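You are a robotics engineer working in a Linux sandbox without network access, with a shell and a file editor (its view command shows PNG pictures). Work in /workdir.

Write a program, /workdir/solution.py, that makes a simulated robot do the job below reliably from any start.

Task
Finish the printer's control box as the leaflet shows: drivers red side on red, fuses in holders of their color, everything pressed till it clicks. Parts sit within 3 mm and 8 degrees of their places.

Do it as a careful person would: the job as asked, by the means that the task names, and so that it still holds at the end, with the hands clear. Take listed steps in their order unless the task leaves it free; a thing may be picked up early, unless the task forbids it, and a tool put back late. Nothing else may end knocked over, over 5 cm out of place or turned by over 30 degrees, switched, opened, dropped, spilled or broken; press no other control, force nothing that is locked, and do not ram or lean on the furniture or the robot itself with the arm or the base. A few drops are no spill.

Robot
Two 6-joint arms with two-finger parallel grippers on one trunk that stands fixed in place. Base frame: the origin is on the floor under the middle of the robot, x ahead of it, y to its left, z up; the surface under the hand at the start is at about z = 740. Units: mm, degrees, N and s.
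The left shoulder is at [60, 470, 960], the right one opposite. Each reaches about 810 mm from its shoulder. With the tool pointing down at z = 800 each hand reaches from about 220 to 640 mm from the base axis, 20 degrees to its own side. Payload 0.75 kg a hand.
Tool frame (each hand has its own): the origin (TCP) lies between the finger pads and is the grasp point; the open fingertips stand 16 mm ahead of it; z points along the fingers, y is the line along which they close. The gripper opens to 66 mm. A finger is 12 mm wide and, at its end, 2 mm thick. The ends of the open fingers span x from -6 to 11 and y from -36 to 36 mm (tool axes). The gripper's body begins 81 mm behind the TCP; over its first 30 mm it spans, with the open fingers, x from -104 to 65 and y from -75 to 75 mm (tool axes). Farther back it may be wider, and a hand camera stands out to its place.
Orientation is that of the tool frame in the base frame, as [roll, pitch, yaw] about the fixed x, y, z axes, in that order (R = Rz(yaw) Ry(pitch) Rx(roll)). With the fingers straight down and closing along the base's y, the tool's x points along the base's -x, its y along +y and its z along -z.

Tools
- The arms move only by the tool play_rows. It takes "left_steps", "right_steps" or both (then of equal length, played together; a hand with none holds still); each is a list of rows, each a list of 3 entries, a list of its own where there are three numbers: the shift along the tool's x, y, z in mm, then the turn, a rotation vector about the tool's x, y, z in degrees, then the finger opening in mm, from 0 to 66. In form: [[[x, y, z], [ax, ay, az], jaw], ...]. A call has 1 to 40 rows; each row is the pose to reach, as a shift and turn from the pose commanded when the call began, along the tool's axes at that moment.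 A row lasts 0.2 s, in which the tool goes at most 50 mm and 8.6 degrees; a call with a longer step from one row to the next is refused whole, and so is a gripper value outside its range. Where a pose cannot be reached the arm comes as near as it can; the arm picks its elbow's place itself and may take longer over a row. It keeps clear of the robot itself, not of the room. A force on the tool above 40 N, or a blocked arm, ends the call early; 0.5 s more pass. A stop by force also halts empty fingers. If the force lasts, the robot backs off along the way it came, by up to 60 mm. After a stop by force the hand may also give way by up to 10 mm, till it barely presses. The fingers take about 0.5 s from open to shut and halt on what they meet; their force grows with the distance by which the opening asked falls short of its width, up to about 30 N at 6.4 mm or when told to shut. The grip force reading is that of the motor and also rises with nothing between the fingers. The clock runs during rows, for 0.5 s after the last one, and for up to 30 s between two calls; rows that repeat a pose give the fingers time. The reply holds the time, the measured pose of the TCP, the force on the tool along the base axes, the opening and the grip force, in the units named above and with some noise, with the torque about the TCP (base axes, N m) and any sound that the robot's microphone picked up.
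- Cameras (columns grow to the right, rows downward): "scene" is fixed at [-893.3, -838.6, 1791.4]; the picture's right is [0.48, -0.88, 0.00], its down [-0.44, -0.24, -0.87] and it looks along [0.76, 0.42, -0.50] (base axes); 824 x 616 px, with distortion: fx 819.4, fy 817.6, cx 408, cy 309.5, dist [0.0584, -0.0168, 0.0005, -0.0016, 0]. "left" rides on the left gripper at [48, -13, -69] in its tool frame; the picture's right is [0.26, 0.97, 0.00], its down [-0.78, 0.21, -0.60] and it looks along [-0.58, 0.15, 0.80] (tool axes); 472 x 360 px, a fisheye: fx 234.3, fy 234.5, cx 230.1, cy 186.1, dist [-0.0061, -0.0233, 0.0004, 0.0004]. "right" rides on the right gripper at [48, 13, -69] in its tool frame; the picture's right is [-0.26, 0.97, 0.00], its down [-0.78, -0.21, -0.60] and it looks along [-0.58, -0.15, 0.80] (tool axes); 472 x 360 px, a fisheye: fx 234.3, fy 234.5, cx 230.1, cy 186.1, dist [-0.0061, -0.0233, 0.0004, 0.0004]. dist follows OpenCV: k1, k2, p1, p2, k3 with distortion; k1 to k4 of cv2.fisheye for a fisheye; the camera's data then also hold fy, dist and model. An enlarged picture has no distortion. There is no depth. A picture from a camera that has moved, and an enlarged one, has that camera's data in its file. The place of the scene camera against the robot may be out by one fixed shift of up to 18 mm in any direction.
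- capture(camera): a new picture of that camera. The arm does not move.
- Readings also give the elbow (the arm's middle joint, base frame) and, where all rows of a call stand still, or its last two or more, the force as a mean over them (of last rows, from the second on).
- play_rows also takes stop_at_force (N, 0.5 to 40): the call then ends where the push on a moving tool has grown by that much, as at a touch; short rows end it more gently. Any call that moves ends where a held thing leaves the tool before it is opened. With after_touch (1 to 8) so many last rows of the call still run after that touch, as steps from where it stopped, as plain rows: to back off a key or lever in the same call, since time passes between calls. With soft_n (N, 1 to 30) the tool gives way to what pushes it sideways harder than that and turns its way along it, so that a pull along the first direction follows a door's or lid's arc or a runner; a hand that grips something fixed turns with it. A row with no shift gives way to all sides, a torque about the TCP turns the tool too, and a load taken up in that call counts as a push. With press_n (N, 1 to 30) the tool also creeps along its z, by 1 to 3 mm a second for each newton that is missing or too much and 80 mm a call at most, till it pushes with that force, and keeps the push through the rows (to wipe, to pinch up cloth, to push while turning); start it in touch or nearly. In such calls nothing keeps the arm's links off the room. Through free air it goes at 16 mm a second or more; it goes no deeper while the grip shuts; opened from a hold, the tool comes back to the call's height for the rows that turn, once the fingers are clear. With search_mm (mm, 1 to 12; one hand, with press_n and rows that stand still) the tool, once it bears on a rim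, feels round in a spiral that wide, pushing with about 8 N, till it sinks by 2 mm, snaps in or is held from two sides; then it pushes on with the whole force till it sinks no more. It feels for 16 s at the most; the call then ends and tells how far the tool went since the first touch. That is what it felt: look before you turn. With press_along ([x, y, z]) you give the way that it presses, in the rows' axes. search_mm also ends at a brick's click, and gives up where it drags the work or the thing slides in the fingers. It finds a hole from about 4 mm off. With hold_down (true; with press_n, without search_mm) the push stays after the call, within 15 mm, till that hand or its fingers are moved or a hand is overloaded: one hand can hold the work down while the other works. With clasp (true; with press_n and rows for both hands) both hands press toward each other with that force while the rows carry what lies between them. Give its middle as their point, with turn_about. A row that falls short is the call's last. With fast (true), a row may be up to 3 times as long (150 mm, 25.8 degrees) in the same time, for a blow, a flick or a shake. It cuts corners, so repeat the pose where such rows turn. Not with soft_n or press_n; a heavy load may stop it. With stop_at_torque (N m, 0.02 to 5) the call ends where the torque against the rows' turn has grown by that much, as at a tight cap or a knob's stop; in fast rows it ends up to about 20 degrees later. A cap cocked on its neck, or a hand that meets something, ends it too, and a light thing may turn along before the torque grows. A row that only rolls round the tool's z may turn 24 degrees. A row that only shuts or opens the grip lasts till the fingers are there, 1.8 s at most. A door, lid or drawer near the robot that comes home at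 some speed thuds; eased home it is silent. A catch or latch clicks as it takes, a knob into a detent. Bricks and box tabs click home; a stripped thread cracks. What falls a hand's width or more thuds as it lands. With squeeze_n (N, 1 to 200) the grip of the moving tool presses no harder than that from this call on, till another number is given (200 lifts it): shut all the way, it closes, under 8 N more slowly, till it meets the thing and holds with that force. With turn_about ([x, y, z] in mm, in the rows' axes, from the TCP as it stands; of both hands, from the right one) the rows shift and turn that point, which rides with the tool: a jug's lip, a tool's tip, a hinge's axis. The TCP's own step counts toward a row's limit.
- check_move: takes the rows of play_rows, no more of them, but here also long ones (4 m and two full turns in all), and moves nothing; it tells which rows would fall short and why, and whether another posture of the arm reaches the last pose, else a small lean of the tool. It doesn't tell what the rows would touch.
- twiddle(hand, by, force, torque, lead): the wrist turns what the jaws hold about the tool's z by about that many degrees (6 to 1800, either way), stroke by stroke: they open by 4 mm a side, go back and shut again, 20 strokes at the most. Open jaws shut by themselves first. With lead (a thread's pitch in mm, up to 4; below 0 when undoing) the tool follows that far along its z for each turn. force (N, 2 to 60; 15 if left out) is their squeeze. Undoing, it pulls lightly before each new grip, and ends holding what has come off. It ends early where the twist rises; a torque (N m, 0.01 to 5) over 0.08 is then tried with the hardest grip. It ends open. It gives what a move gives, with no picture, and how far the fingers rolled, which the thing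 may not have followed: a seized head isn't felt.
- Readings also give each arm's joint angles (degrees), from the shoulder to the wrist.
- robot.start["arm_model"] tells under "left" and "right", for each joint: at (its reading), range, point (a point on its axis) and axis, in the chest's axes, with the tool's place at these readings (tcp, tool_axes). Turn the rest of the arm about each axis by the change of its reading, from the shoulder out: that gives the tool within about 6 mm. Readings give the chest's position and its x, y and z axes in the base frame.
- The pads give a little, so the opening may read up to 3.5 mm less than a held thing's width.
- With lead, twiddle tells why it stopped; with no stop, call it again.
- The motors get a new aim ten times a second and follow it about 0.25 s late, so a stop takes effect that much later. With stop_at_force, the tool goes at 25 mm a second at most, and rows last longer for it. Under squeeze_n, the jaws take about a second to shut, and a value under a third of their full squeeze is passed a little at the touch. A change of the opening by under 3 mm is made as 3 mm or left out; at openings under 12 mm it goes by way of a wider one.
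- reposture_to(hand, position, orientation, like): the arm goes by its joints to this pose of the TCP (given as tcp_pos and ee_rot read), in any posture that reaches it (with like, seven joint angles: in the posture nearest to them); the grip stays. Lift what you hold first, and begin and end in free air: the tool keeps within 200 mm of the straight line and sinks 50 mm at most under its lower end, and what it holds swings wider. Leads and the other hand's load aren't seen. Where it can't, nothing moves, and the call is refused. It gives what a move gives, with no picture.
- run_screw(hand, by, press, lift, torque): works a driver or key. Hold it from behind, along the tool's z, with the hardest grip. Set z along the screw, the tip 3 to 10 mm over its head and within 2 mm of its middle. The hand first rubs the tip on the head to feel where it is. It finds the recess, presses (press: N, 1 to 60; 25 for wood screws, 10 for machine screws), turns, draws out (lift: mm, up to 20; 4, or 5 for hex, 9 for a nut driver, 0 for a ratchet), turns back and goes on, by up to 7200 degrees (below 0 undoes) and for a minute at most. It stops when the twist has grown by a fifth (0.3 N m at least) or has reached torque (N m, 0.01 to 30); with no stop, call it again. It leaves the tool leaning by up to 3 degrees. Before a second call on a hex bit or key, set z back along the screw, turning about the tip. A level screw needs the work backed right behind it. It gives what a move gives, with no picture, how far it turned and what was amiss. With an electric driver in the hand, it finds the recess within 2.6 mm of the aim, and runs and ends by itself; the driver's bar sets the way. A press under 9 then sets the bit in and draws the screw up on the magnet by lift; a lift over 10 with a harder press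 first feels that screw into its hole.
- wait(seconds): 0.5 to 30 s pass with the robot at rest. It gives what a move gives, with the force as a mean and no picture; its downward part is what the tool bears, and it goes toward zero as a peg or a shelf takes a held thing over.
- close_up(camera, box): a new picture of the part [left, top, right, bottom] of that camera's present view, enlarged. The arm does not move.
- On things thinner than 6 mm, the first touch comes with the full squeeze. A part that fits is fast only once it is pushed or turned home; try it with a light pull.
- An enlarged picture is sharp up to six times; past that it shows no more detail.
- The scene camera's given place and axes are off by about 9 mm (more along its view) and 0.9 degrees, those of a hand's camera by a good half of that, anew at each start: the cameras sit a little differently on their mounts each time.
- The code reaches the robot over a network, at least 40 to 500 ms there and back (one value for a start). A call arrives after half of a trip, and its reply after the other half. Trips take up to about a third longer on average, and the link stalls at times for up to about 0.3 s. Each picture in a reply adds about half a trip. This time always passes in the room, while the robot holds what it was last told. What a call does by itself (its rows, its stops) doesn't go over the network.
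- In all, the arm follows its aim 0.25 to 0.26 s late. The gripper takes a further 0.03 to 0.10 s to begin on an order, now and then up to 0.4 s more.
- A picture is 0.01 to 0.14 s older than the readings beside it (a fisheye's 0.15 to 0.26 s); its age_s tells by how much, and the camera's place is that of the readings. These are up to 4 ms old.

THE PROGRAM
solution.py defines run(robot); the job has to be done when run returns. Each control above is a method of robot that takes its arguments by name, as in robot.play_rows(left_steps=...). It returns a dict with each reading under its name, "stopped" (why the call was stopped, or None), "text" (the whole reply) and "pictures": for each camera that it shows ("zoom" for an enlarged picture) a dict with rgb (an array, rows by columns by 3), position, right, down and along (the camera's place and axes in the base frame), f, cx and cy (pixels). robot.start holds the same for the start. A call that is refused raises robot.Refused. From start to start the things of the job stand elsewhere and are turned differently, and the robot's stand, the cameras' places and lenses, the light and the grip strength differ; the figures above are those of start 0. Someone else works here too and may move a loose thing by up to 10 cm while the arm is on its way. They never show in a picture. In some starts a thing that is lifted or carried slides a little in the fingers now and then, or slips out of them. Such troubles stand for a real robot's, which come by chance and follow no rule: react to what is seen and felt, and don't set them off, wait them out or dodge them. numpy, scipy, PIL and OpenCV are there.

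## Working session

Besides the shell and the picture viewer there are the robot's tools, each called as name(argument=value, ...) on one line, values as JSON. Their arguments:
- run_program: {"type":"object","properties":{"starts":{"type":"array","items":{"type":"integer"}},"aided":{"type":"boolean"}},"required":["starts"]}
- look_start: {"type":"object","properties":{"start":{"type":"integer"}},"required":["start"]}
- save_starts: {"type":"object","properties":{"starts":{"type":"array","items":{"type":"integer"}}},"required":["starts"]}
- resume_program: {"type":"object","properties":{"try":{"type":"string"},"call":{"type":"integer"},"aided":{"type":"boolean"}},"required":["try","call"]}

Start 0 reads:
time_s: 0.0
left_tcp_pos: [269.0, 108.3, 1078.4]
left_ee_rot: [178.9, -0.6, 179.7]
left_wrist_force: [0.1, 0.3, -0.7]
left_torque: [-0.03, 0.01, 0.03]
left_grip_width: 66.0
left_gripper_force: 0.0
left_joint angles: [60.0, 12.8, 0.0, 69.8, 0.0, 98.7, 59.7]
left_elbow: [122.1, 361.9, 1239.1]
right_tcp_pos: [350.9, -226.9, 1068.1]
right_ee_rot: [-179.3, -0.9, -179.9]
right_wrist_force: [0.4, 0.5, 0.1]
right_torque: [0.03, 0.01, 0.08]
right_grip_width: 66.0
right_gripper_force: 0.1
right_joint angles: [39.9, 4.6, 0.0, 82.8, 0.1, 93.8, 39.7]
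right_elbow: [124.0, -417.0, 1254.0]
chest position: [-0.0, -0.1, 959.8]
chest axes: [[1.0, -0.0004, 0.0], [0.0004, 1.0, 0.0], [0.0, 0.0, 1.0]]
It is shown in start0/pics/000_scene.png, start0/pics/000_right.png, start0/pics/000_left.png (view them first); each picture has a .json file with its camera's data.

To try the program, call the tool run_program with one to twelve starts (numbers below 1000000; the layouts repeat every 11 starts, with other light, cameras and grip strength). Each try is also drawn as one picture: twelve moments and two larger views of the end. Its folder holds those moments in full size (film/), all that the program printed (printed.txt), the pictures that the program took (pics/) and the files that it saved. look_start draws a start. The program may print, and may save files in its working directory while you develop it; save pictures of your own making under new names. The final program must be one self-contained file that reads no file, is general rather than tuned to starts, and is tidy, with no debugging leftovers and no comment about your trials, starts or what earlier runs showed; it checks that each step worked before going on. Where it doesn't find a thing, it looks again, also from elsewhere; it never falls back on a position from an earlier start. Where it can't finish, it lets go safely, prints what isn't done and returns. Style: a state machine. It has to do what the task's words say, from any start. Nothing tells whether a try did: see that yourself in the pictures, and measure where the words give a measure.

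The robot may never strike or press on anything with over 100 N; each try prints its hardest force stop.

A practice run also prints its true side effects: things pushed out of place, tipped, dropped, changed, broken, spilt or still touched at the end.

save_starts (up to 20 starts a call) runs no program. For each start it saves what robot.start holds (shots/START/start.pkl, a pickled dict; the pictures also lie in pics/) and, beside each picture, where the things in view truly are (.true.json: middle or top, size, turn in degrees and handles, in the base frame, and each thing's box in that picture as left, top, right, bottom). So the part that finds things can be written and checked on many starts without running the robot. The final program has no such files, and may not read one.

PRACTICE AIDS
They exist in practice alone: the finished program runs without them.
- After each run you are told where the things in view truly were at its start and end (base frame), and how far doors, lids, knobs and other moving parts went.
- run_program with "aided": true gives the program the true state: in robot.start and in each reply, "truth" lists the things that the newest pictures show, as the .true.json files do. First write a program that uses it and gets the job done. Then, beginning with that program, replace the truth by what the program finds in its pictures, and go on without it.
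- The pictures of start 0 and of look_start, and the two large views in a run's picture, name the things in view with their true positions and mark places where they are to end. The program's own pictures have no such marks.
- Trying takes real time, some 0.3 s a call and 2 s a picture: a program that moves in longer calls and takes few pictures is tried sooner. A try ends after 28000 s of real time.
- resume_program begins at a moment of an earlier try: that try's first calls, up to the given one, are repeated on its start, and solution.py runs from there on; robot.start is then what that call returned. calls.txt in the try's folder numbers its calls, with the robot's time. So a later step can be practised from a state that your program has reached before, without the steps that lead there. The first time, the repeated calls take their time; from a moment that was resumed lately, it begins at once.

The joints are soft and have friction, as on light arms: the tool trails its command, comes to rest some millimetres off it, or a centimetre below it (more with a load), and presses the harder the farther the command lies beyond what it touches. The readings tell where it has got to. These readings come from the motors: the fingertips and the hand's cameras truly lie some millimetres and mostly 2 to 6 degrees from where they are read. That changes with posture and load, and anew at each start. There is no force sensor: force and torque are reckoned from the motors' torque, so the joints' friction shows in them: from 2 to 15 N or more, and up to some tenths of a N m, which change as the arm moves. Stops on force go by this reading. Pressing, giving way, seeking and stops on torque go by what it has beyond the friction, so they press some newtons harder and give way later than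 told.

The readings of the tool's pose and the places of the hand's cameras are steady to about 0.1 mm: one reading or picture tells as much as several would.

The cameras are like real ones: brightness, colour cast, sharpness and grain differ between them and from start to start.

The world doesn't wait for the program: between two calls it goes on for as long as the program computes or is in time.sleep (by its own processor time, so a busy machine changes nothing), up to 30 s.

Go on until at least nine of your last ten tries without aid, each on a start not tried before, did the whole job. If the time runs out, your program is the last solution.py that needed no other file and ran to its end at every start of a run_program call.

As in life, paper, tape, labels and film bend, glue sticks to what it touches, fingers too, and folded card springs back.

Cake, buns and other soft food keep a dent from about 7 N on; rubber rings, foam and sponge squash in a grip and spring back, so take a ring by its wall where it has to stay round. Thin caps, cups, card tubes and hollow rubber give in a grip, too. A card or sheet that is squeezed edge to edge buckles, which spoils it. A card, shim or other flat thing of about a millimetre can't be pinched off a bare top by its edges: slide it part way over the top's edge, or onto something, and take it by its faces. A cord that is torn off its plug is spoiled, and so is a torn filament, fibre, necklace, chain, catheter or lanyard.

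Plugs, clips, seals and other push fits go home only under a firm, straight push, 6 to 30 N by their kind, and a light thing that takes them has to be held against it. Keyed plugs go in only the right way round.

```bash
cd /workdir; ls -laR . | head -50; cat start0/pics/*.json; nproc; free -g; python3 -c "import cv2, scipy, numpy; print(cv2.__version__, scipy.__version__, numpy.__version__)"
```

```text
.:
total 16
drwxr-xr-x  4 agent agent 4096 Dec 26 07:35 .
drwxr-xr-x 22 root  root  4096 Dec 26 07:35 ..
drwxr-xr-x  2 agent agent 4096 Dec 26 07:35 pics
drwxr-xr-x  3 agent agent 4096 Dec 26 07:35 start0

./pics:
total 8
drwxr-xr-x 2 agent agent 4096 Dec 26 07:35 .
drwxr-xr-x 4 agent agent 4096 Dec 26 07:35 ..

./start0:
total 12
drwxr-xr-x 3 agent agent 4096 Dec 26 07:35 .
drwxr-xr-x 4 agent agent 4096 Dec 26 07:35 ..
drwxr-xr-x 2 agent agent 4096 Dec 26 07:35 pics

./start0/pics:
total 1232
drwxr-xr-x 2 agent agent   4096 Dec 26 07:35 .
drwxr-xr-x 3 agent agent   4096 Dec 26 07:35 ..
-rw-r--r-- 1 agent agent    272 Jan  1  1970 000_left.json
-rw-r--r-- 1 agent agent 225833 Jan  1  1970 000_left.png
-rw-r--r-- 1 agent agent    275 Jan  1  1970 000_right.json
-rw-r--r-- 1 agent agent 258936 Jan  1  1970 000_right.png
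-rw-r--r-- 1 agent agent    277 Jan  1  1970 000_scene.json
-rw-r--r-- 1 agent agent 745769 Jan  1  1970 000_scene.png
{"position": [221.9, 94.7, 1147.8], "right": [-0.2512, 0.9677, 0.0218], "down": [0.7832, 0.1899, 0.5921], "along": [0.5688, 0.1658, -0.8056], "f": 234.3, "cx": 230.1, "cy": 186.1, "fy": 234.5, "dist": [-0.0061, -0.0233, 0.0004, 0.0004], "model": "fisheye", "age_s": 0.206}{"position": [304.2, -212.8, 1137.4], "right": [0.2542, 0.967, -0.0147], "down": [0.7852, -0.1974, 0.5868], "along": [0.5646, -0.1607, -0.8096], "f": 234.3, "cx": 230.1, "cy": 186.1, "fy": 234.5, "dist": [-0.0061, -0.0233, 0.0004, 0.0004], "model": "fisheye", "age_s": 0.253}{"position": [-893.3, -838.6, 1791.4], "right": [0.4788, -0.8779, 0.0], "down": [-0.4365, -0.2381, -0.8676], "along": [0.7617, 0.4155, -0.4972], "f": 819.4, "cx": 408.0, "cy": 309.5, "fy": 817.6, "dist": [0.0584, -0.0168, 0.0005, -0.0016, 0], "model": "radial", "age_s": 0.107}2
               total        used        free      shared  buff/cache   available
Mem:               3           0           3           0           0           3
Swap:              0           0           0
4.12.0 1.16.1 2.3.5
```

View /workdir/start0/pics/000_scene.png

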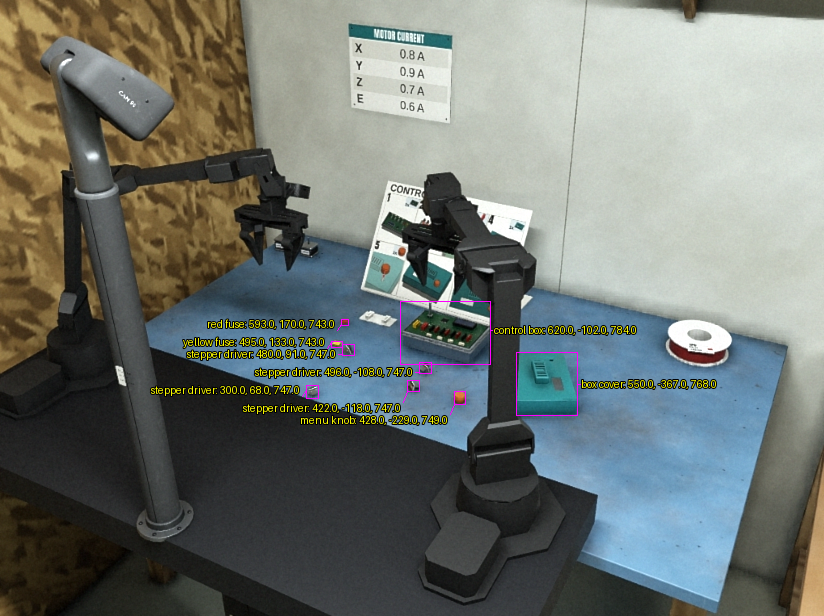

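View /workdir/start0/pics/000_right.png

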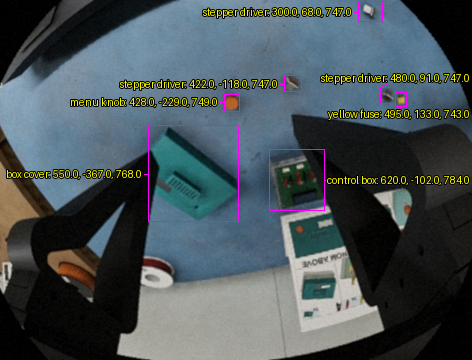

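View /workdir/start0/pics/000_left.png

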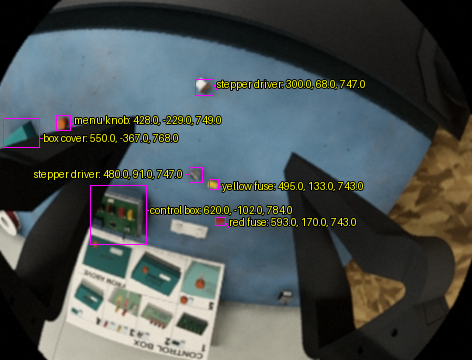

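save_starts(starts=[0,1,2,3,4,5,6,7,8,9,10])

```text
shots/0: start.pkl, pics/000_scene.true.json, pics/000_right.true.json, pics/000_left.true.json
shots/1: start.pkl, pics/000_scene.true.json, pics/000_right.true.json, pics/000_left.true.json
shots/2: start.pkl, pics/000_scene.true.json, pics/000_right.true.json, pics/000_left.true.json
shots/3: start.pkl, pics/000_scene.true.json, pics/000_right.true.json, pics/000_left.true.json
shots/4: start.pkl, pics/000_scene.true.json, pics/000_right.true.json, pics/000_left.true.json
shots/5: start.pkl, pics/000_scene.true.json, pics/000_right.true.json, pics/000_left.true.json
shots/6: start.pkl, pics/000_scene.true.json, pics/000_right.true.json, pics/000_left.true.json
shots/7: start.pkl, pics/000_scene.true.json, pics/000_right.true.json, pics/000_left.true.json
shots/8: start.pkl, pics/000_scene.true.json, pics/000_right.true.json, pics/000_left.true.json
shots/9: start.pkl, pics/000_scene.true.json, pics/000_right.true.json, pics/000_left.true.json
shots/10: start.pkl, pics/000_scene.true.json, pics/000_right.true.json, pics/000_left.true.json
```

look_start(start=1)

```text
time_s: 0.0
left_tcp_pos: [380.5, 172.1, 992.2]
left_ee_rot: [179.2, -1.0, 179.9]
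left_wrist_force: [0.8, 0.0, 0.7]
left_torque: [0.0, -0.01, -0.02]
left_grip_width: 66.0
left_gripper_force: 0.0
left_joint angles: [42.9, 17.0, 0.0, 80.3, 0.1, 84.1, 42.7]
left_elbow: [165.9, 372.1, 1229.8]
right_tcp_pos: [342.0, -83.0, 1004.1]
right_ee_rot: [-179.0, -0.8, -179.7]
right_wrist_force: [0.3, -1.2, -1.0]
right_torque: [0.0, -0.01, 0.0]
right_grip_width: 66.0
right_gripper_force: 0.1
right_joint angles: [53.9, 25.7, 0.0, 64.5, 0.0, 91.2, 53.5]
right_elbow: [168.1, -322.0, 1205.1]
chest position: [-0.1, -0.1, 960.0]
chest axes: [[1.0, -0.0004, 0.0], [0.0004, 1.0, 0.0], [0.0, 0.0, 1.0]]
pictures: runs/002_start1/pics/000_scene.png, runs/002_start1/pics/000_right.png, runs/002_start1/pics/000_left.png
```

```bash
cd /workdir; cat shots/0/pics/000_scene.true.json; echo; cat shots/0/pics/000_right.true.json; python3 -c "
import pickle
d=pickle.load(open('shots/0/start.pkl','rb'))
for k,v in d.items():
    if k=='pictures':
        for c,p in v.items(): print(c,{a:(b if a!='rgb' else b.shape) for a,b in p.items()})
    else: print(k,repr(v))
"; ls -R shots/0
```

```text
{"time_s": 0.0, "things": [{"name": "control box", "centre": [620.0, -102.0, 784.0], "size": [186.0, 126.0, 88.0], "yaw": 90.0, "tilt": 0, "foot_top_z": [740.0, 828.0], "box": [400, 301, 490, 364]}, {"name": "stepper driver", "centre": [300.0, 68.0, 747.0], "size": [16.0, 20.0, 22.0], "yaw": -118.0, "tilt": 104, "foot_top_z": [737.0, 757.0], "box": [306, 385, 318, 398]}, {"name": "stepper driver", "centre": [480.0, 91.0, 747.0], "size": [16.0, 20.0, 22.0], "yaw": 145.0, "tilt": 104, "foot_top_z": [737.0, 757.0], "box": [342, 344, 354, 355]}, {"name": "stepper driver", "centre": [496.0, -108.0, 747.0], "size": [16.0, 20.0, 22.0], "yaw": 156.0, "tilt": 104, "foot_top_z": [737.0, 757.0], "box": [419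, 362, 431, 373]}, {"name": "stepper driver", "centre": [422.0, -118.0, 747.0], "size": [16.0, 20.0, 22.0], "yaw": -45.0, "tilt": 104, "foot_top_z": [737.0, 757.0], "box": [407, 380, 419, 391]}, {"name": "red fuse", "centre": [593.0, 170.0, 743.0], "size": [6.0, 19.0, 19.0], "yaw": -141.0, "tilt": 88, "foot_top_z": [739.0, 746.0], "box": [341, 319, 348, 325]}, {"name": "yellow fuse", "centre": [495.0, 133.0, 743.0], "size": [6.0, 19.0, 19.0], "yaw": -180.0, "tilt": 88, "foot_top_z": [739.0, 746.0], "box": [331, 341, 342, 347]}, {"name": "box cover", "centre": [550.0, -367.0, 768.0], "size": [186.0, 126.0, 56.0], "yaw": 28.0, "tilt": 0, "foot_top_z": [740.0, 796.0], "box": [516, 352, 577, 415]}, {"name": "menu knob", "centre": [428.0, -229.0, 749.0], "size": [25.0, 25.0, 18.0], "yaw": -43.0, "tilt": 0, "foot_top_z": [740.0, 758.0], "box": [454, 391, 465, 404]}]}
{"time_s": 0.0, "things": [{"name": "control box", "centre": [620.0, -102.0, 784.0], "size": [186.0, 126.0, 88.0], "yaw": 90.0, "tilt": 0, "foot_top_z": [740.0, 828.0], "box": [269, 149, 324, 210]}, {"name": "stepper driver", "centre": [300.0, 68.0, 747.0], "size": [16.0, 20.0, 22.0], "yaw": -118.0, "tilt": 104, "foot_top_z": [737.0, 757.0], "box": [358, 1, 382, 21]}, {"name": "stepper driver", "centre": [480.0, 91.0, 747.0], "size": [16.0, 20.0, 22.0], "yaw": 145.0, "tilt": 104, "foot_top_z": [737.0, 757.0], "box": [380, 87, 395, 103]}, {"name": "stepper driver", "centre": [496.0, -108.0, 747.0], "size": [16.0, 20.0, 22.0], "yaw": 156.0, "tilt": 104, "foot_top_z": [737.0, 757.0]}, {"name": "stepper driver", "centre": [422.0, -118.0, 747.0], "size": [16.0, 20.0, 22.0], "yaw": -45.0, "tilt": 104, "foot_top_z": [737.0, 757.0], "box": [284, 75, 301, 91]}, {"name": "red fuse", "centre": [593.0, 170.0, 743.0], "size":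 [6.0, 19.0, 19.0], "yaw": -141.0, "tilt": 88, "foot_top_z": [739.0, 746.0]}, {"name": "yellow fuse", "centre": [495.0, 133.0, 743.0], "size": [6.0, 19.0, 19.0], "yaw": -180.0, "tilt": 88, "foot_top_z": [739.0, 746.0], "box": [395, 92, 406, 106]}, {"name": "box cover", "centre": [550.0, -367.0, 768.0], "size": [186.0, 126.0, 56.0], "yaw": 28.0, "tilt": 0, "foot_top_z": [740.0, 796.0], "box": [148, 125, 238, 221]}, {"name": "menu knob", "centre": [428.0, -229.0, 749.0], "size": [25.0, 25.0, 18.0], "yaw": -43.0, "tilt": 0, "foot_top_z": [740.0, 758.0], "box": [224, 94, 239, 111]}]}stopped None
text 'time_s: 0.0\nleft_tcp_pos: [269.0, 108.3, 1078.4]\nleft_ee_rot: [178.9, -0.6, 179.7]\nleft_wrist_force: [0.1, 0.3, -0.7]\nleft_torque: [-0.03, 0.01, 0.03]\nleft_grip_width: 66.0\nleft_gripper_force: 0.0\nleft_joint angles: [60.0, 12.8, 0.0, 69.8, 0.0, 98.7, 59.7]\nleft_elbow: [122.1, 361.9, 1239.1]\nright_tcp_pos: [350.9, -226.9, 1068.1]\nright_ee_rot: [-179.3, -0.9, -179.9]\nright_wrist_force: [0.4, 0.5, 0.1]\nright_torque: [0.03, 0.01, 0.08]\nright_grip_width: 66.0\nright_gripper_force: 0.1\nright_joint angles: [39.9, 4.6, 0.0, 82.8, 0.1, 93.8, 39.7]\nright_elbow: [124.0, -417.0, 1254.0]\nchest position: [-0.0, -0.1, 959.8]\nchest axes: [[1.0, -0.0004, 0.0], [0.0004, 1.0, 0.0], [0.0, 0.0, 1.0]]'
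time_s 0.0
left_tcp_pos [269.0, 108.3, 1078.4]
left_ee_rot [178.9, -0.6, 179.7]
left_wrist_force [0.1, 0.3, -0.7]
left_torque [-0.03, 0.01, 0.03]
left_grip_width 66.0
left_gripper_force 0.0
left_joint angles [60.0, 12.8, 0.0, 69.8, 0.0, 98.7, 59.7]
left_elbow [122.1, 361.9, 1239.1]
right_tcp_pos [350.9, -226.9, 1068.1]
right_ee_rot [-179.3, -0.9, -179.9]
right_wrist_force [0.4, 0.5, 0.1]
right_torque [0.03, 0.01, 0.08]
right_grip_width 66.0
right_gripper_force 0.1
right_joint angles [39.9, 4.6, 0.0, 82.8, 0.1, 93.8, 39.7]
right_elbow [124.0, -417.0, 1254.0]
chest position [-0.0, -0.1, 959.8]
chest axes [[1.0, -0.0004, 0.0], [0.0004, 1.0, 0.0], [0.0, 0.0, 1.0]]
scene {'position': array([-893.3, -838.6, 1791.4]), 'right': array([ 0.4788, -0.8779,  0.    ]), 'down': array([-0.4365, -0.2381, -0.8676]), 'along': array([ 0.7617,  0.4155, -0.4972]), 'f': 819.4, 'cx': 408.0, 'cy': 309.5, 'fy': 817.6, 'dist': array([ 0.0584, -0.0168,  0.0005, -0.0016,  0.    ]), 'model': 'radial', 'age_s': 0.107, 'rgb': (616, 824, 3)}
right {'position': array([ 304.2, -212.8, 1137.4]), 'right': array([ 0.2542,  0.967 , -0.0147]), 'down': array([ 0.7852, -0.1974,  0.5868]), 'along': array([ 0.5646, -0.1607, -0.8096]), 'f': 234.3, 'cx': 230.1, 'cy': 186.1, 'fy': 234.5, 'dist': array([-0.0061, -0.0233,  0.0004,  0.0004]), 'model': 'fisheye', 'age_s': 0.253, 'rgb': (360, 472, 3)}
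left {'position': array([ 221.9,   94.7, 1147.8]), 'right': array([-0.2512,  0.9677,  0.0218]), 'down': array([0.7832, 0.1899, 0.5921]), 'along': array([ 0.5688,  0.1658, -0.8056]), 'f': 234.3, 'cx': 230.1, 'cy': 186.1, 'fy': 234.5, 'dist': array([-0.0061, -0.0233,  0.0004,  0.0004]), 'model': 'fisheye', 'age_s': 0.206, 'rgb': (360, 472, 3)}
arm_model {'left': {'at': [59.97, 12.8, 0.0, 69.78, 0.05, 98.68, 59.66], 'range': [[-175.0, 175.0], [-104.0, 70.0], [0.0, 0.0], [2.0, 178.0], [-175.0, 175.0], [-105.0, 126.0], [-175.0, 175.0]], 'point': [[60.0, 470.0, -48.1], [60.0, 470.0, 0.0], [60.0, 470.0, 0.0], [122.3, 362.2, 279.4], [221.6, 190.5, 305.2], [271.2, 104.6, 318.1], [270.0, 106.6, 213.4]], 'axis': [[0.0, 0.0, -1.0], [0.8657, 0.5005, 0.0], [0.0, 0.0, 0.0], [0.8657, 0.5005, 0.0], [-0.4963, 0.8585, -0.1291], [0.8658, 0.5004, -0.0008], [0.0117, -0.0187, 0.9998]], 'slides': [False, False, False, False, False, False, False], 'tcp': [269.0, 108.4, 118.4], 'tool_axes': [[-0.9999, 0.0046, 0.011], [0.0048, 0.9998, 0.0186], [-0.0109, 0.0187, -0.9998]]}, 'right': {'at': [39.88, 4.61, 0.0, 82.78, 0.05, 93.78, 39.71], 'range': [[-175.0, 175.0], [-104.0, 70.0], [0.0, 0.0], [2.0, 178.0], [-175.0, 175.0], [-105.0, 126.0], [-175.0, 175.0]], 'point': [[60.0, -470.0, -48.0], [60.0, -470.0, 0.0], [60.0, -470.0, 0.0], [124.1, -416.5, 294.2], [277.4, -288.4, 303.3], [354.0, -224.3, 307.9], [352.3, -225.6, 203.2]], 'axis': [[0.0, 0.0, 1.0], [-0.6412, 0.7674, 0.0], [0.0, 0.0, 0.0], [-0.6412, 0.7674, 0.0], [0.7666, 0.6405, 0.0455], [-0.6412, 0.7674, 0.0009], [-0.0164, -0.0125, -0.9998]], 'slides': [False, False, False, False, False, False, False], 'tcp': [350.8, -226.8, 108.2], 'tool_axes': [[-0.9999, -0.0021, 0.0156], [-0.0023, 0.9999, -0.0124], [-0.0156, -0.0125, -0.9998]]}}
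shots/0:
pics
start.pkl

shots/0/pics:
000_left.json
000_left.png
000_left.true.json
000_right.json
000_right.png
000_right.true.json
000_scene.json
000_scene.png
000_scene.true.json
```

View /workdir/runs/002_start1/pics/000_scene.png

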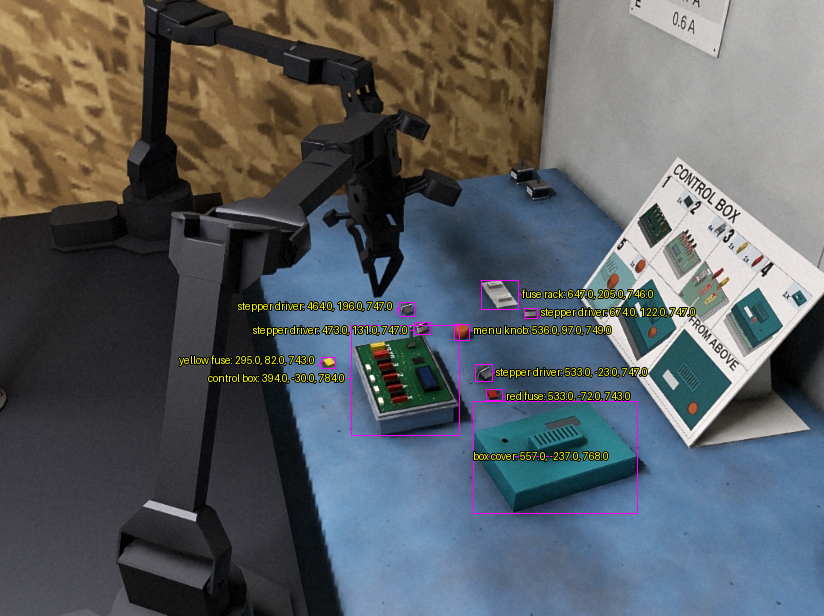

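```bash
cd /workdir; cat > /tmp/ls.py <<'E'
import json,pickle,sys
import numpy as np
for s in range(11):
    T={}
    for c in ['scene','left','right']:
        for t in json.load(open(f'shots/{s}/pics/000_{c}.true.json'))['things']:
            T[(t['name'],tuple(t['centre']))]=t
    d=pickle.load(open(f'shots/{s}/start.pkl','rb'))
    p=d['pictures']
    print('START',s,'scene',p['scene']['position'],p['scene']['f'],p['scene']['rgb'].shape,'L',d['left_tcp_pos'],'R',d['right_tcp_pos'], p['left']['f'],p['left']['rgb'].shape,p['left']['model'],p['right']['f'], d['chest position'])
    for k,t in sorted(T.items()):
        print('   ',t['name'],t['centre'],t['size'],t['yaw'],t['tilt'],t['foot_top_z'],{a:b for a,b in t.items() if a not in('name','centre','size','yaw','tilt','foot_top_z','box')})
E
python3 /tmp/ls.py
python3 -c "
from PIL import Image
for k,ss in enumerate([[0,1,2,3],[4,5,6,7],[8,9,10]]):
    M=Image.new('RGB',(1648,1232))
    for i,s in enumerate(ss):
        M.paste(Image.open(f'shots/{s}/pics/000_scene.png'),((i%2)*824,(i//2)*616))
    M.save(f'/tmp/m{k}.png')
"
```

```text
START 0 scene [-893.3 -838.6 1791.4] 819.4 (616, 824, 3) L [269.0, 108.3, 1078.4] R [350.9, -226.9, 1068.1] 234.3 (360, 472, 3) fisheye 234.3 [-0.0, -0.1, 959.8]
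    box cover [550.0, -367.0, 768.0] [186.0, 126.0, 56.0] 28.0 0 [740.0, 796.0] {}
    control box [620.0, -102.0, 784.0] [186.0, 126.0, 88.0] 90.0 0 [740.0, 828.0] {}
    menu knob [428.0, -229.0, 749.0] [25.0, 25.0, 18.0] -43.0 0 [740.0, 758.0] {}
    red fuse [593.0, 170.0, 743.0] [6.0, 19.0, 19.0] -141.0 88 [739.0, 746.0] {}
    stepper driver [300.0, 68.0, 747.0] [16.0, 20.0, 22.0] -118.0 104 [737.0, 757.0] {}
    stepper driver [422.0, -118.0, 747.0] [16.0, 20.0, 22.0] -45.0 104 [737.0, 757.0] {}
    stepper driver [480.0, 91.0, 747.0] [16.0, 20.0, 22.0] 145.0 104 [737.0, 757.0] {}
    stepper driver [496.0, -108.0, 747.0] [16.0, 20.0, 22.0] 156.0 104 [737.0, 757.0] {}
    yellow fuse [495.0, 133.0, 743.0] [6.0, 19.0, 19.0] -180.0 88 [739.0, 746.0] {}
START 1 scene [  134.1 -1032.3  1573.6] 819.4 (616, 824, 3) L [380.5, 172.1, 992.2] R [342.0, -83.0, 1004.1] 234.3 (360, 472, 3) fisheye 234.3 [-0.1, -0.1, 960.0]
    box cover [557.0, -237.0, 768.0] [186.0, 126.0, 56.0] -174.0 0 [740.0, 796.0] {}
    control box [394.0, -30.0, 784.0] [186.0, 126.0, 88.0] 90.0 0 [740.0, 828.0] {}
    fuse rack [647.0, 205.0, 746.0] [90.0, 40.0, 12.0] -90.0 0 [740.0, 752.0] {}
    menu knob [536.0, 97.0, 749.0] [25.0, 25.0, 18.0] 33.0 0 [740.0, 758.0] {}
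    red fuse [533.0, -72.0, 743.0] [6.0, 19.0, 19.0] -3.0 88 [739.0, 746.0] {}
    stepper driver [464.0, 196.0, 747.0] [16.0, 20.0, 22.0] -76.0 104 [737.0, 757.0] {}
    stepper driver [473.0, 131.0, 747.0] [16.0, 20.0, 22.0] 112.0 104 [737.0, 757.0] {}
    stepper driver [533.0, -23.0, 747.0] [16.0, 20.0, 22.0] -67.0 104 [737.0, 757.0] {}
    stepper driver [674.0, 122.0, 747.0] [16.0, 20.0, 22.0] 80.0 104 [737.0, 757.0] {}
    yellow fuse [295.0, 82.0, 743.0] [6.0, 19.0, 19.0] -165.0 88 [739.0, 746.0] {}
START 2 scene [-107.6   -2.8 1482.1] 422.6 (616, 824, 3) L [334.7, 250.7, 1042.7] R [344.9, -69.3, 999.4] 234.3 (360, 472, 3) fisheye 234.3 [0.1, -0.0, 960.2]
    box cover [546.0, -393.0, 768.0] [186.0, 126.0, 56.0] -96.0 0 [740.0, 796.0] {}
    control box [547.0, 0.0, 784.0] [186.0, 126.0, 88.0] -90.0 0 [740.0, 828.0] {}
    fuse rack [647.0, 205.0, 746.0] [90.0, 40.0, 12.0] -90.0 0 [740.0, 752.0] {}
    menu knob [345.0, 0.0, 749.0] [25.0, 25.0, 18.0] 99.0 0 [740.0, 758.0] {}
    red fuse [613.0, 270.0, 743.0] [6.0, 19.0, 19.0] -52.0 88 [739.0, 746.0] {}
    stepper driver [310.0, 141.0, 747.0] [16.0, 20.0, 22.0] -142.0 104 [737.0, 757.0] {}
    stepper driver [361.0, 56.0, 747.0] [16.0, 20.0, 22.0] -167.0 104 [737.0, 757.0] {}
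    stepper driver [581.0, -128.0, 747.0] [16.0, 20.0, 22.0] 20.0 104 [737.0, 757.0] {}
    stepper driver [622.0, 125.0, 747.0] [16.0, 20.0, 22.0] 121.0 104 [737.0, 757.0] {}
    yellow fuse [478.0, 201.0, 743.0] [6.0, 19.0, 19.0] 172.0 88 [739.0, 746.0] {}
START 3 scene [  -69.1 -1053.3  1728.3] 819.4 (616, 824, 3) L [388.3, 152.8, 968.2] R [306.7, -176.7, 1095.6] 234.3 (360, 472, 3) fisheye 234.3 [-0.1, 0.1, 960.0]
    box cover [530.0, -371.0, 768.0] [186.0, 126.0, 56.0] -25.0 0 [740.0, 796.0] {}
    control box [531.0, -99.0, 784.0] [186.0, 126.0, 88.0] 75.0 0 [740.0, 828.0] {}
    fuse rack [647.0, 105.0, 746.0] [90.0, 40.0, 12.0] -90.0 0 [740.0, 752.0] {}
    leaflet [803.0, 27.0, 873.0] [420.0, 193.0, 265.0] -90.0 0 [740.0, 1005.0] {}
    menu knob [371.0, -156.0, 749.0] [25.0, 25.0, 18.0] 95.0 0 [740.0, 758.0] {}
    red fuse [580.0, -232.0, 743.0] [6.0, 19.0, 19.0] 111.0 88 [739.0, 746.0] {}
    stepper driver [336.0, 53.0, 747.0] [16.0, 20.0, 22.0] 111.0 104 [737.0, 757.0] {}
    stepper driver [379.0, -76.0, 747.0] [16.0, 20.0, 22.0] -139.0 104 [737.0, 757.0] {}
    stepper driver [401.0, 172.0, 747.0] [16.0, 20.0, 22.0] -53.0 104 [737.0, 757.0] {}
    stepper driver [417.0, 50.0, 747.0] [16.0, 20.0, 22.0] 153.0 104 [737.0, 757.0] {}
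    yellow fuse [421.0, 105.0, 743.0] [6.0, 19.0, 19.0] 110.0 88 [739.0, 746.0] {}
START 4 scene [-961.3 -775.7 1487.5] 819.4 (616, 824, 3) L [376.7, 258.1, 1065.4] R [274.0, -91.8, 1080.5] 234.3 (360, 472, 3) fisheye 234.3 [0.1, 0.0, 960.0]
    box cover [553.0, -211.0, 768.0] [186.0, 126.0, 56.0] -102.0 0 [740.0, 796.0] {}
    control box [555.0, -6.0, 784.0] [186.0, 126.0, 88.0] -7.0 0 [740.0, 828.0] {}
    fuse rack [647.0, 255.0, 746.0] [90.0, 40.0, 12.0] -90.0 0 [740.0, 752.0] {}
    menu knob [408.0, -92.0, 749.0] [25.0, 25.0, 18.0] 123.0 0 [740.0, 758.0] {}
    red fuse [492.0, 318.0, 743.0] [6.0, 19.0, 19.0] -119.0 88 [739.0, 746.0] {}
    stepper driver [392.0, 126.0, 747.0] [16.0, 20.0, 22.0] -59.0 104 [737.0, 757.0] {}
    stepper driver [453.0, 120.0, 747.0] [16.0, 20.0, 22.0] 126.0 104 [737.0, 757.0] {}
    stepper driver [470.0, 272.0, 747.0] [16.0, 20.0, 22.0] 56.0 104 [737.0, 757.0] {}
    stepper driver [585.0, 391.0, 747.0] [16.0, 20.0, 22.0] 8.0 104 [737.0, 757.0] {}
    yellow fuse [581.0, 220.0, 743.0] [6.0, 19.0, 19.0] 45.0 88 [739.0, 746.0] {}
START 5 scene [-107.3   -2.7 1482.4] 318.4 (616, 824, 3) L [419.2, 306.5, 994.5] R [349.4, -28.0, 966.7] 234.3 (360, 472, 3) fisheye 234.3 [0.0, -0.0, 960.1]
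    box cover [525.0, -169.0, 768.0] [186.0, 126.0, 56.0] -77.0 0 [740.0, 796.0] {}
    control box [477.0, 75.0, 784.0] [186.0, 126.0, 88.0] -99.0 0 [740.0, 828.0] {}
    fuse rack [647.0, 305.0, 746.0] [90.0, 40.0, 12.0] -90.0 0 [740.0, 752.0] {}
    menu knob [280.0, -40.0, 749.0] [25.0, 25.0, 18.0] -115.0 0 [740.0, 758.0] {}
    red fuse [631.0, 56.0, 743.0] [6.0, 19.0, 19.0] 109.0 88 [739.0, 746.0] {}
    stepper driver [388.0, 380.0, 747.0] [16.0, 20.0, 22.0] -20.0 104 [737.0, 757.0] {}
    stepper driver [588.0, 377.0, 747.0] [16.0, 20.0, 22.0] 83.0 104 [737.0, 757.0] {}
    stepper driver [612.0, 127.0, 747.0] [16.0, 20.0, 22.0] 103.0 104 [737.0, 757.0] {}
    stepper driver [628.0, 420.0, 747.0] [16.0, 20.0, 22.0] 148.0 104 [737.0, 757.0] {}
    yellow fuse [617.0, 258.0, 743.0] [6.0, 19.0, 19.0] -94.0 88 [739.0, 746.0] {}
START 6 scene [ -79.7 -997.6 1534.9] 819.4 (616, 824, 3) L [360.6, 212.3, 1059.5] R [268.4, -106.7, 1064.9] 234.3 (360, 472, 3) fisheye 234.3 [-0.2, 0.0, 959.9]
    box cover [647.0, -108.0, 768.0] [186.0, 126.0, 56.0] 99.0 0 [740.0, 796.0] {}
    control box [391.0, -71.0, 784.0] [186.0, 126.0, 88.0] -35.0 0 [740.0, 828.0] {}
    fuse rack [647.0, 205.0, 746.0] [90.0, 40.0, 12.0] -90.0 0 [740.0, 752.0] {}
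    menu knob [448.0, -246.0, 749.0] [25.0, 25.0, 18.0] 59.0 0 [740.0, 758.0] {}
    red fuse [562.0, 30.0, 743.0] [6.0, 19.0, 19.0] -40.0 88 [739.0, 746.0] {}
    stepper driver [464.0, 201.0, 747.0] [16.0, 20.0, 22.0] 63.0 104 [737.0, 757.0] {}
    stepper driver [512.0, 93.0, 747.0] [16.0, 20.0, 22.0] 105.0 104 [737.0, 757.0] {}
    stepper driver [551.0, 108.0, 747.0] [16.0, 20.0, 22.0] -177.0 104 [737.0, 757.0] {}
    stepper driver [554.0, 177.0, 747.0] [16.0, 20.0, 22.0] -151.0 104 [737.0, 757.0] {}
    yellow fuse [465.0, 77.0, 743.0] [6.0, 19.0, 19.0] -103.0 88 [739.0, 746.0] {}
START 7 scene [   30.5 -1205.3  1608. ] 819.4 (616, 824, 3) L [364.8, 269.3, 992.1] R [348.4, -40.2, 967.4] 234.3 (360, 472, 3) fisheye 234.3 [0.2, 0.1, 959.9]
    box cover [599.0, -141.0, 768.0] [186.0, 126.0, 56.0] 4.0 0 [740.0, 796.0] {}
    control box [596.0, 125.0, 784.0] [186.0, 126.0, 88.0] 160.0 0 [740.0, 828.0] {}
    fuse rack [697.0, 305.0, 746.0] [90.0, 40.0, 12.0] -90.0 0 [740.0, 752.0] {}
    menu knob [472.0, -72.0, 749.0] [25.0, 25.0, 18.0] 0.0 0 [740.0, 758.0] {}
    red fuse [670.0, 422.0, 743.0] [6.0, 19.0, 19.0] 114.0 88 [739.0, 746.0] {}
    stepper driver [401.0, 171.0, 747.0] [16.0, 20.0, 22.0] -122.0 104 [737.0, 757.0] {}
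    stepper driver [524.0, -8.0, 747.0] [16.0, 20.0, 22.0] -109.0 104 [737.0, 757.0] {}
    stepper driver [524.0, 338.0, 747.0] [16.0, 20.0, 22.0] 165.0 104 [737.0, 757.0] {}
    stepper driver [627.0, 328.0, 747.0] [16.0, 20.0, 22.0] -164.0 104 [737.0, 757.0] {}
    yellow fuse [564.0, 290.0, 743.0] [6.0, 19.0, 19.0] -96.0 88 [739.0, 746.0] {}
START 8 scene [ -263.7 -1325.3  1645.3] 819.4 (616, 824, 3) L [309.5, 171.9, 1086.3] R [347.9, -52.4, 1021.9] 234.3 (360, 472, 3) fisheye 234.3 [0.2, -0.1, 959.9]
    box cover [510.0, -222.0, 768.0] [186.0, 126.0, 56.0] -103.0 0 [740.0, 796.0] {}
    control box [538.0, 22.0, 784.0] [186.0, 126.0, 88.0] 7.0 0 [740.0, 828.0] {}
    menu knob [326.0, -43.0, 749.0] [25.0, 25.0, 18.0] -67.0 0 [740.0, 758.0] {}
    red fuse [637.0, 197.0, 743.0] [6.0, 19.0, 19.0] -52.0 88 [739.0, 746.0] {}
    stepper driver [344.0, 87.0, 747.0] [16.0, 20.0, 22.0] -130.0 104 [737.0, 757.0] {}
    stepper driver [444.0, 215.0, 747.0] [16.0, 20.0, 22.0] 54.0 104 [737.0, 757.0] {}
    stepper driver [531.0, 205.0, 747.0] [16.0, 20.0, 22.0] 87.0 104 [737.0, 757.0] {}
    stepper driver [544.0, 155.0, 747.0] [16.0, 20.0, 22.0] -30.0 104 [737.0, 757.0] {}
    yellow fuse [493.0, 140.0, 743.0] [6.0, 19.0, 19.0] 21.0 88 [739.0, 746.0] {}
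START 9 scene [-102.2  -12.6 1491.1] 338.6 (616, 824, 3) L [309.2, 174.1, 1080.1] R [327.5, -131.4, 989.2] 234.3 (360, 472, 3) fisheye 234.3 [0.1, 0.1, 960.1]
    box cover [581.0, -317.0, 768.0] [186.0, 126.0, 56.0] -106.0 0 [740.0, 796.0] {}
    control box [568.0, -65.0, 784.0] [186.0, 126.0, 88.0] -53.0 0 [740.0, 828.0] {}
    menu knob [403.0, -240.0, 749.0] [25.0, 25.0, 18.0] 122.0 0 [740.0, 758.0] {}
    red fuse [426.0, 42.0, 743.0] [6.0, 19.0, 19.0] 123.0 88 [739.0, 746.0] {}
    stepper driver [312.0, 98.0, 747.0] [16.0, 20.0, 22.0] -93.0 104 [737.0, 757.0] {}
    stepper driver [538.0, 211.0, 747.0] [16.0, 20.0, 22.0] 18.0 104 [737.0, 757.0] {}
    stepper driver [554.0, 107.0, 747.0] [16.0, 20.0, 22.0] -141.0 104 [737.0, 757.0] {}
    stepper driver [615.0, 234.0, 747.0] [16.0, 20.0, 22.0] -65.0 104 [737.0, 757.0] {}
    yellow fuse [479.0, 143.0, 743.0] [6.0, 19.0, 19.0] -136.0 88 [739.0, 746.0] {}
START 10 scene [-1118.8  -565.9  2062.8] 819.4 (616, 824, 3) L [264.0, 120.3, 1084.1] R [311.0, -167.9, 1089.5] 234.3 (360, 472, 3) fisheye 234.3 [-0.1, 0.1, 960.1]
    box cover [540.0, -425.0, 768.0] [186.0, 126.0, 56.0] -154.0 0 [740.0, 796.0] {}
    control box [631.0, -68.0, 784.0] [186.0, 126.0, 88.0] 17.0 0 [740.0, 828.0] {}
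    menu knob [496.0, -257.0, 749.0] [25.0, 25.0, 18.0] -147.0 0 [740.0, 758.0] {}
    red fuse [510.0, 172.0, 743.0] [6.0, 19.0, 19.0] -149.0 88 [739.0, 746.0] {}
    stepper driver [325.0, -95.0, 747.0] [16.0, 20.0, 22.0] -15.0 104 [737.0, 757.0] {}
    stepper driver [329.0, -42.0, 747.0] [16.0, 20.0, 22.0] -98.0 104 [737.0, 757.0] {}
    stepper driver [483.0, 88.0, 747.0] [16.0, 20.0, 22.0] 104.0 104 [737.0, 757.0] {}
    stepper driver [533.0, 131.0, 747.0] [16.0, 20.0, 22.0] 84.0 104 [737.0, 757.0] {}
    yellow fuse [419.0, 162.0, 743.0] [6.0, 19.0, 19.0] -81.0 88 [739.0, 746.0] {}
```

View /tmp/m0.png

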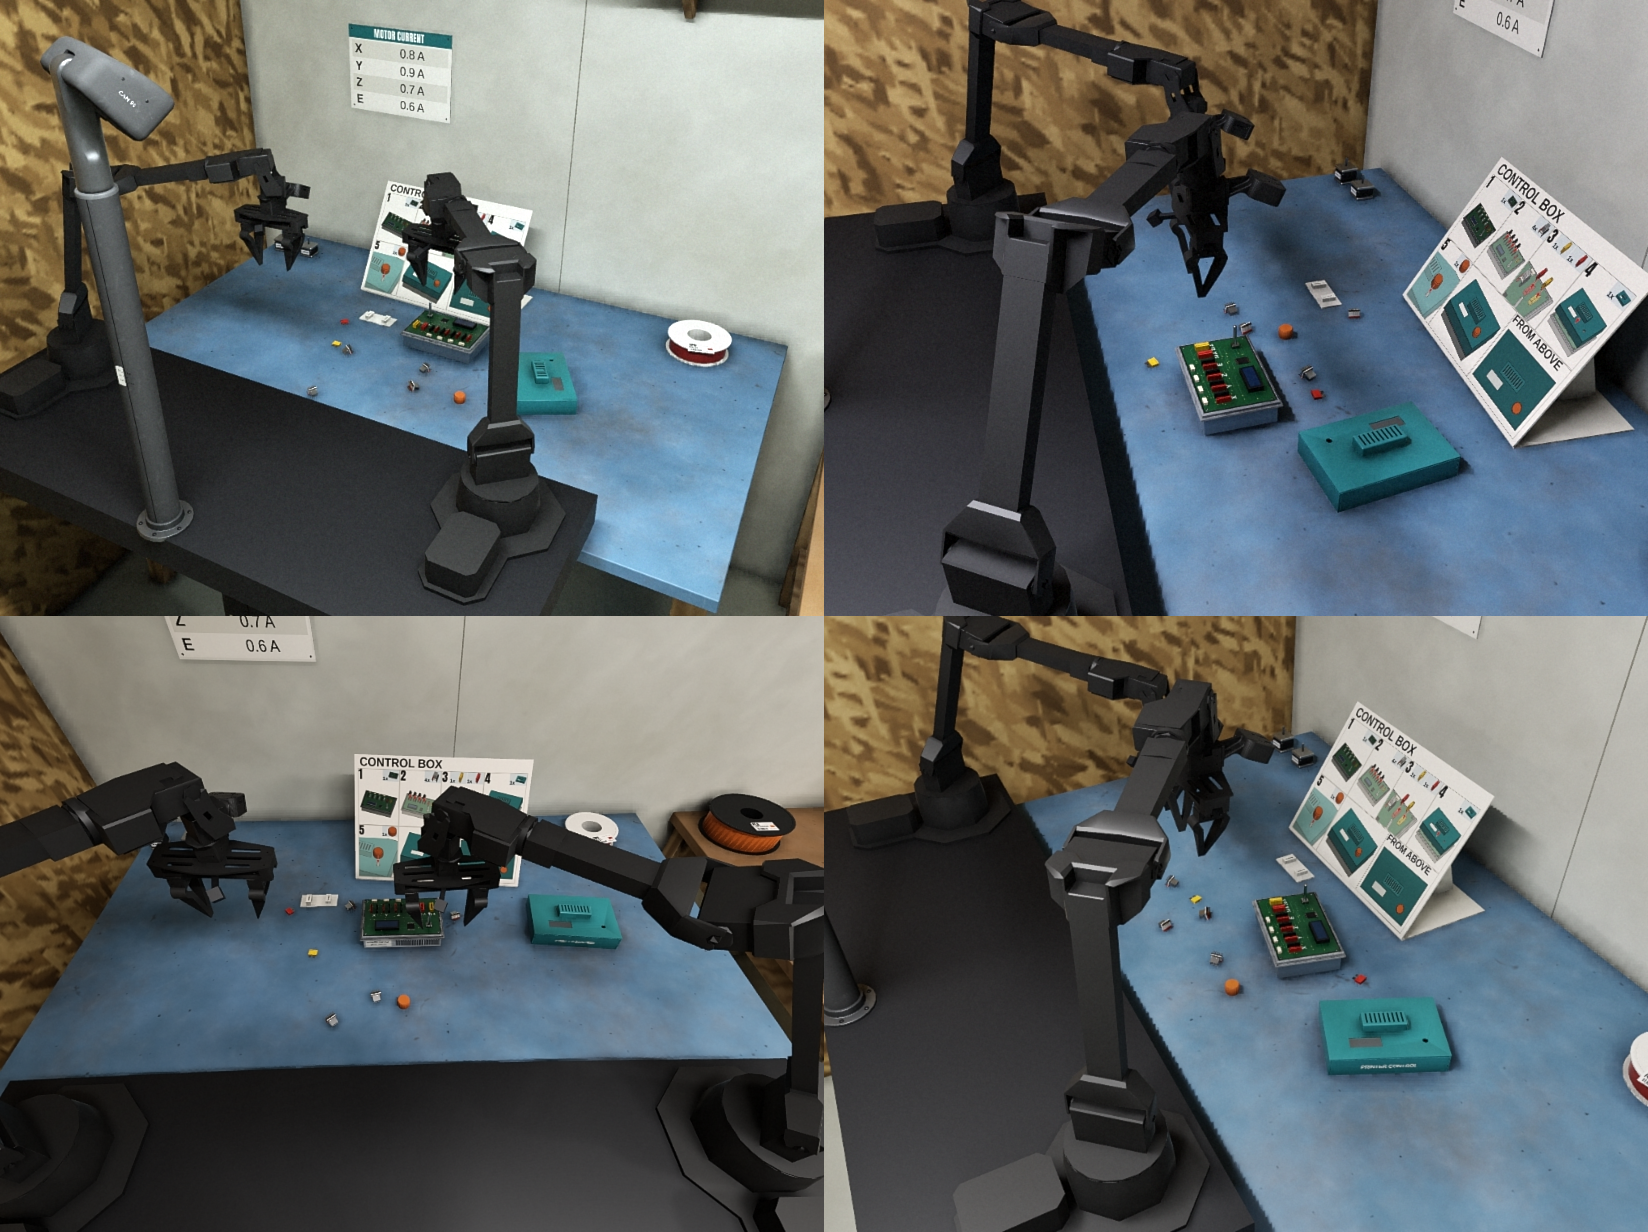

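View /tmp/m1.png

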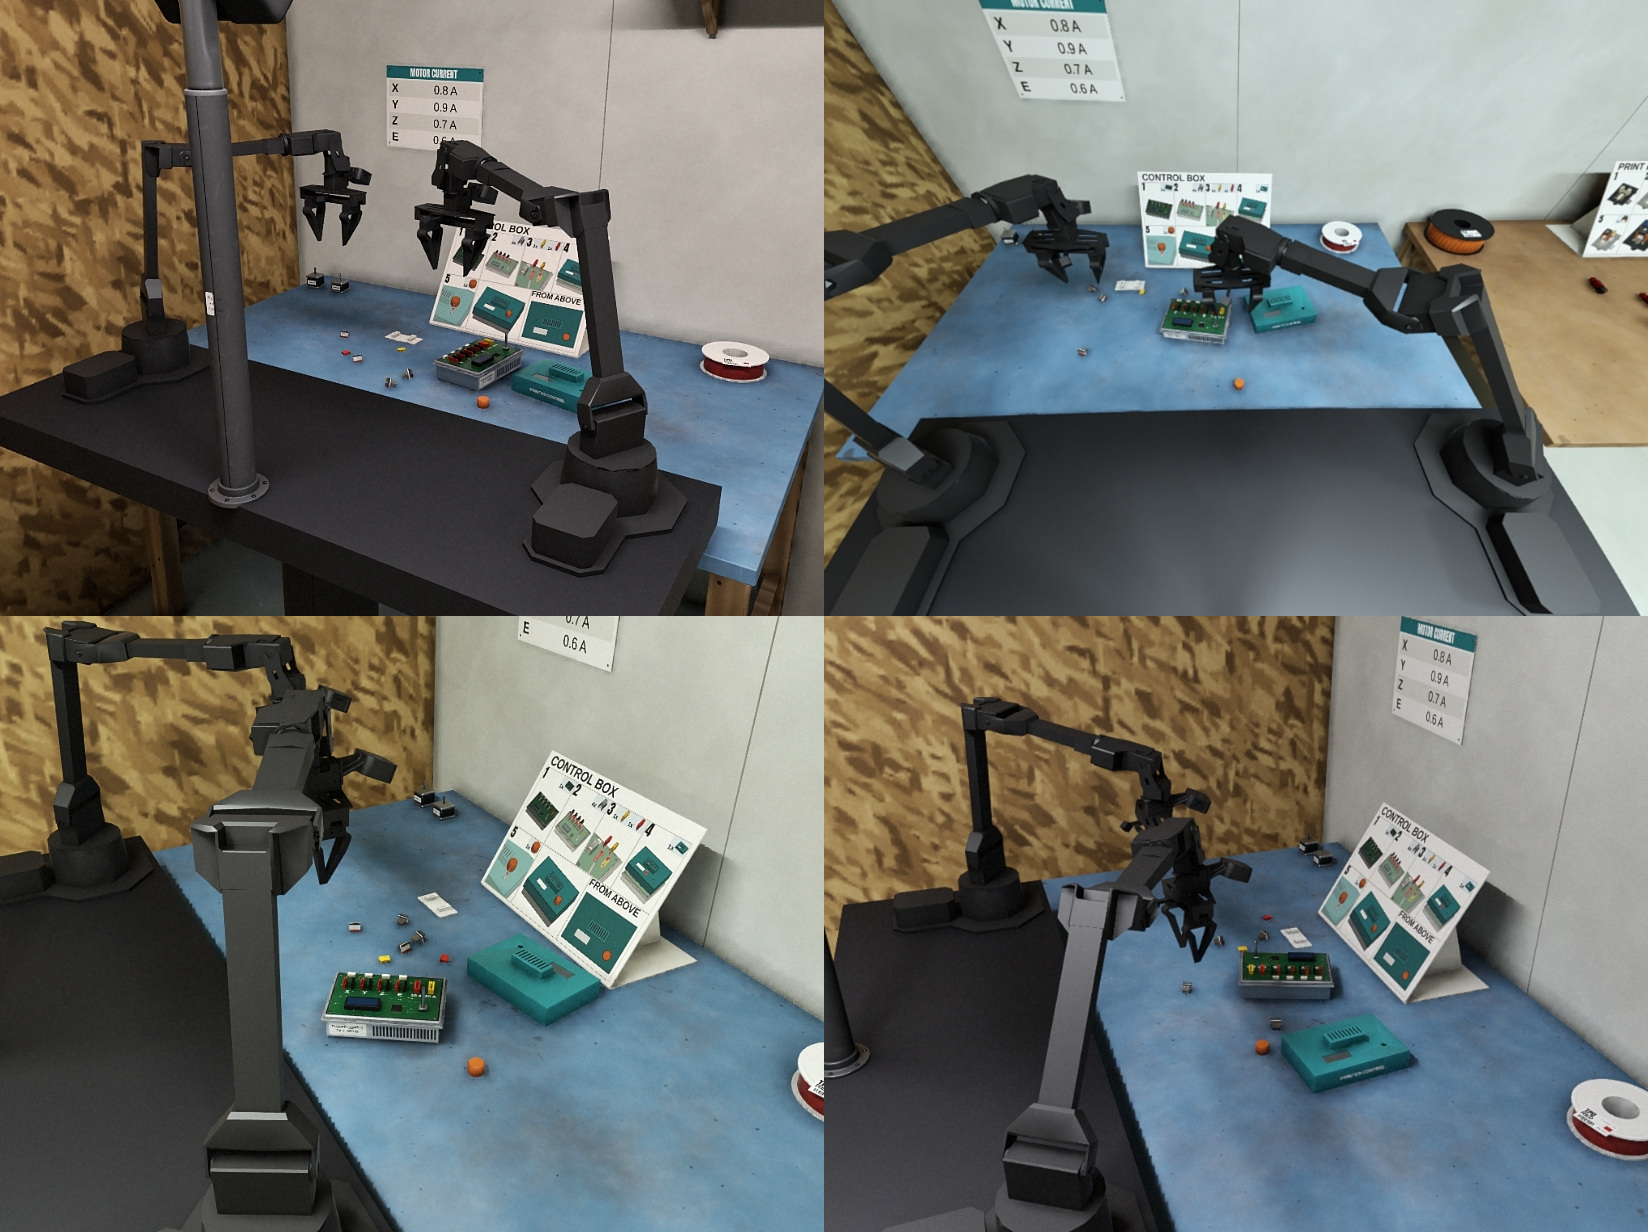

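```bash
cd /workdir; cat > solution.py <<'E'
import numpy as np, time
def run(robot):
    print(robot.start.keys())
    print(robot.start.get('truth'))
    for box in [[570,150,824,450],[640,160,760,280],[660,210,780,330],[720,230,824,340],[575,235,685,365],[340,320,470,440],[460,390,640,520],[470,270,550,330],[390,295,480,345],[465,355,515,410],[310,345,350,375]]:
        t=time.time()
        r=robot.close_up(camera='scene',box=box)
        p=r['pictures']['zoom']
        print(box,p['rgb'].shape,{k:v for k,v in p.items() if k!='rgb'},r['text'],time.time()-t)
E
```

```text
(no output)
```

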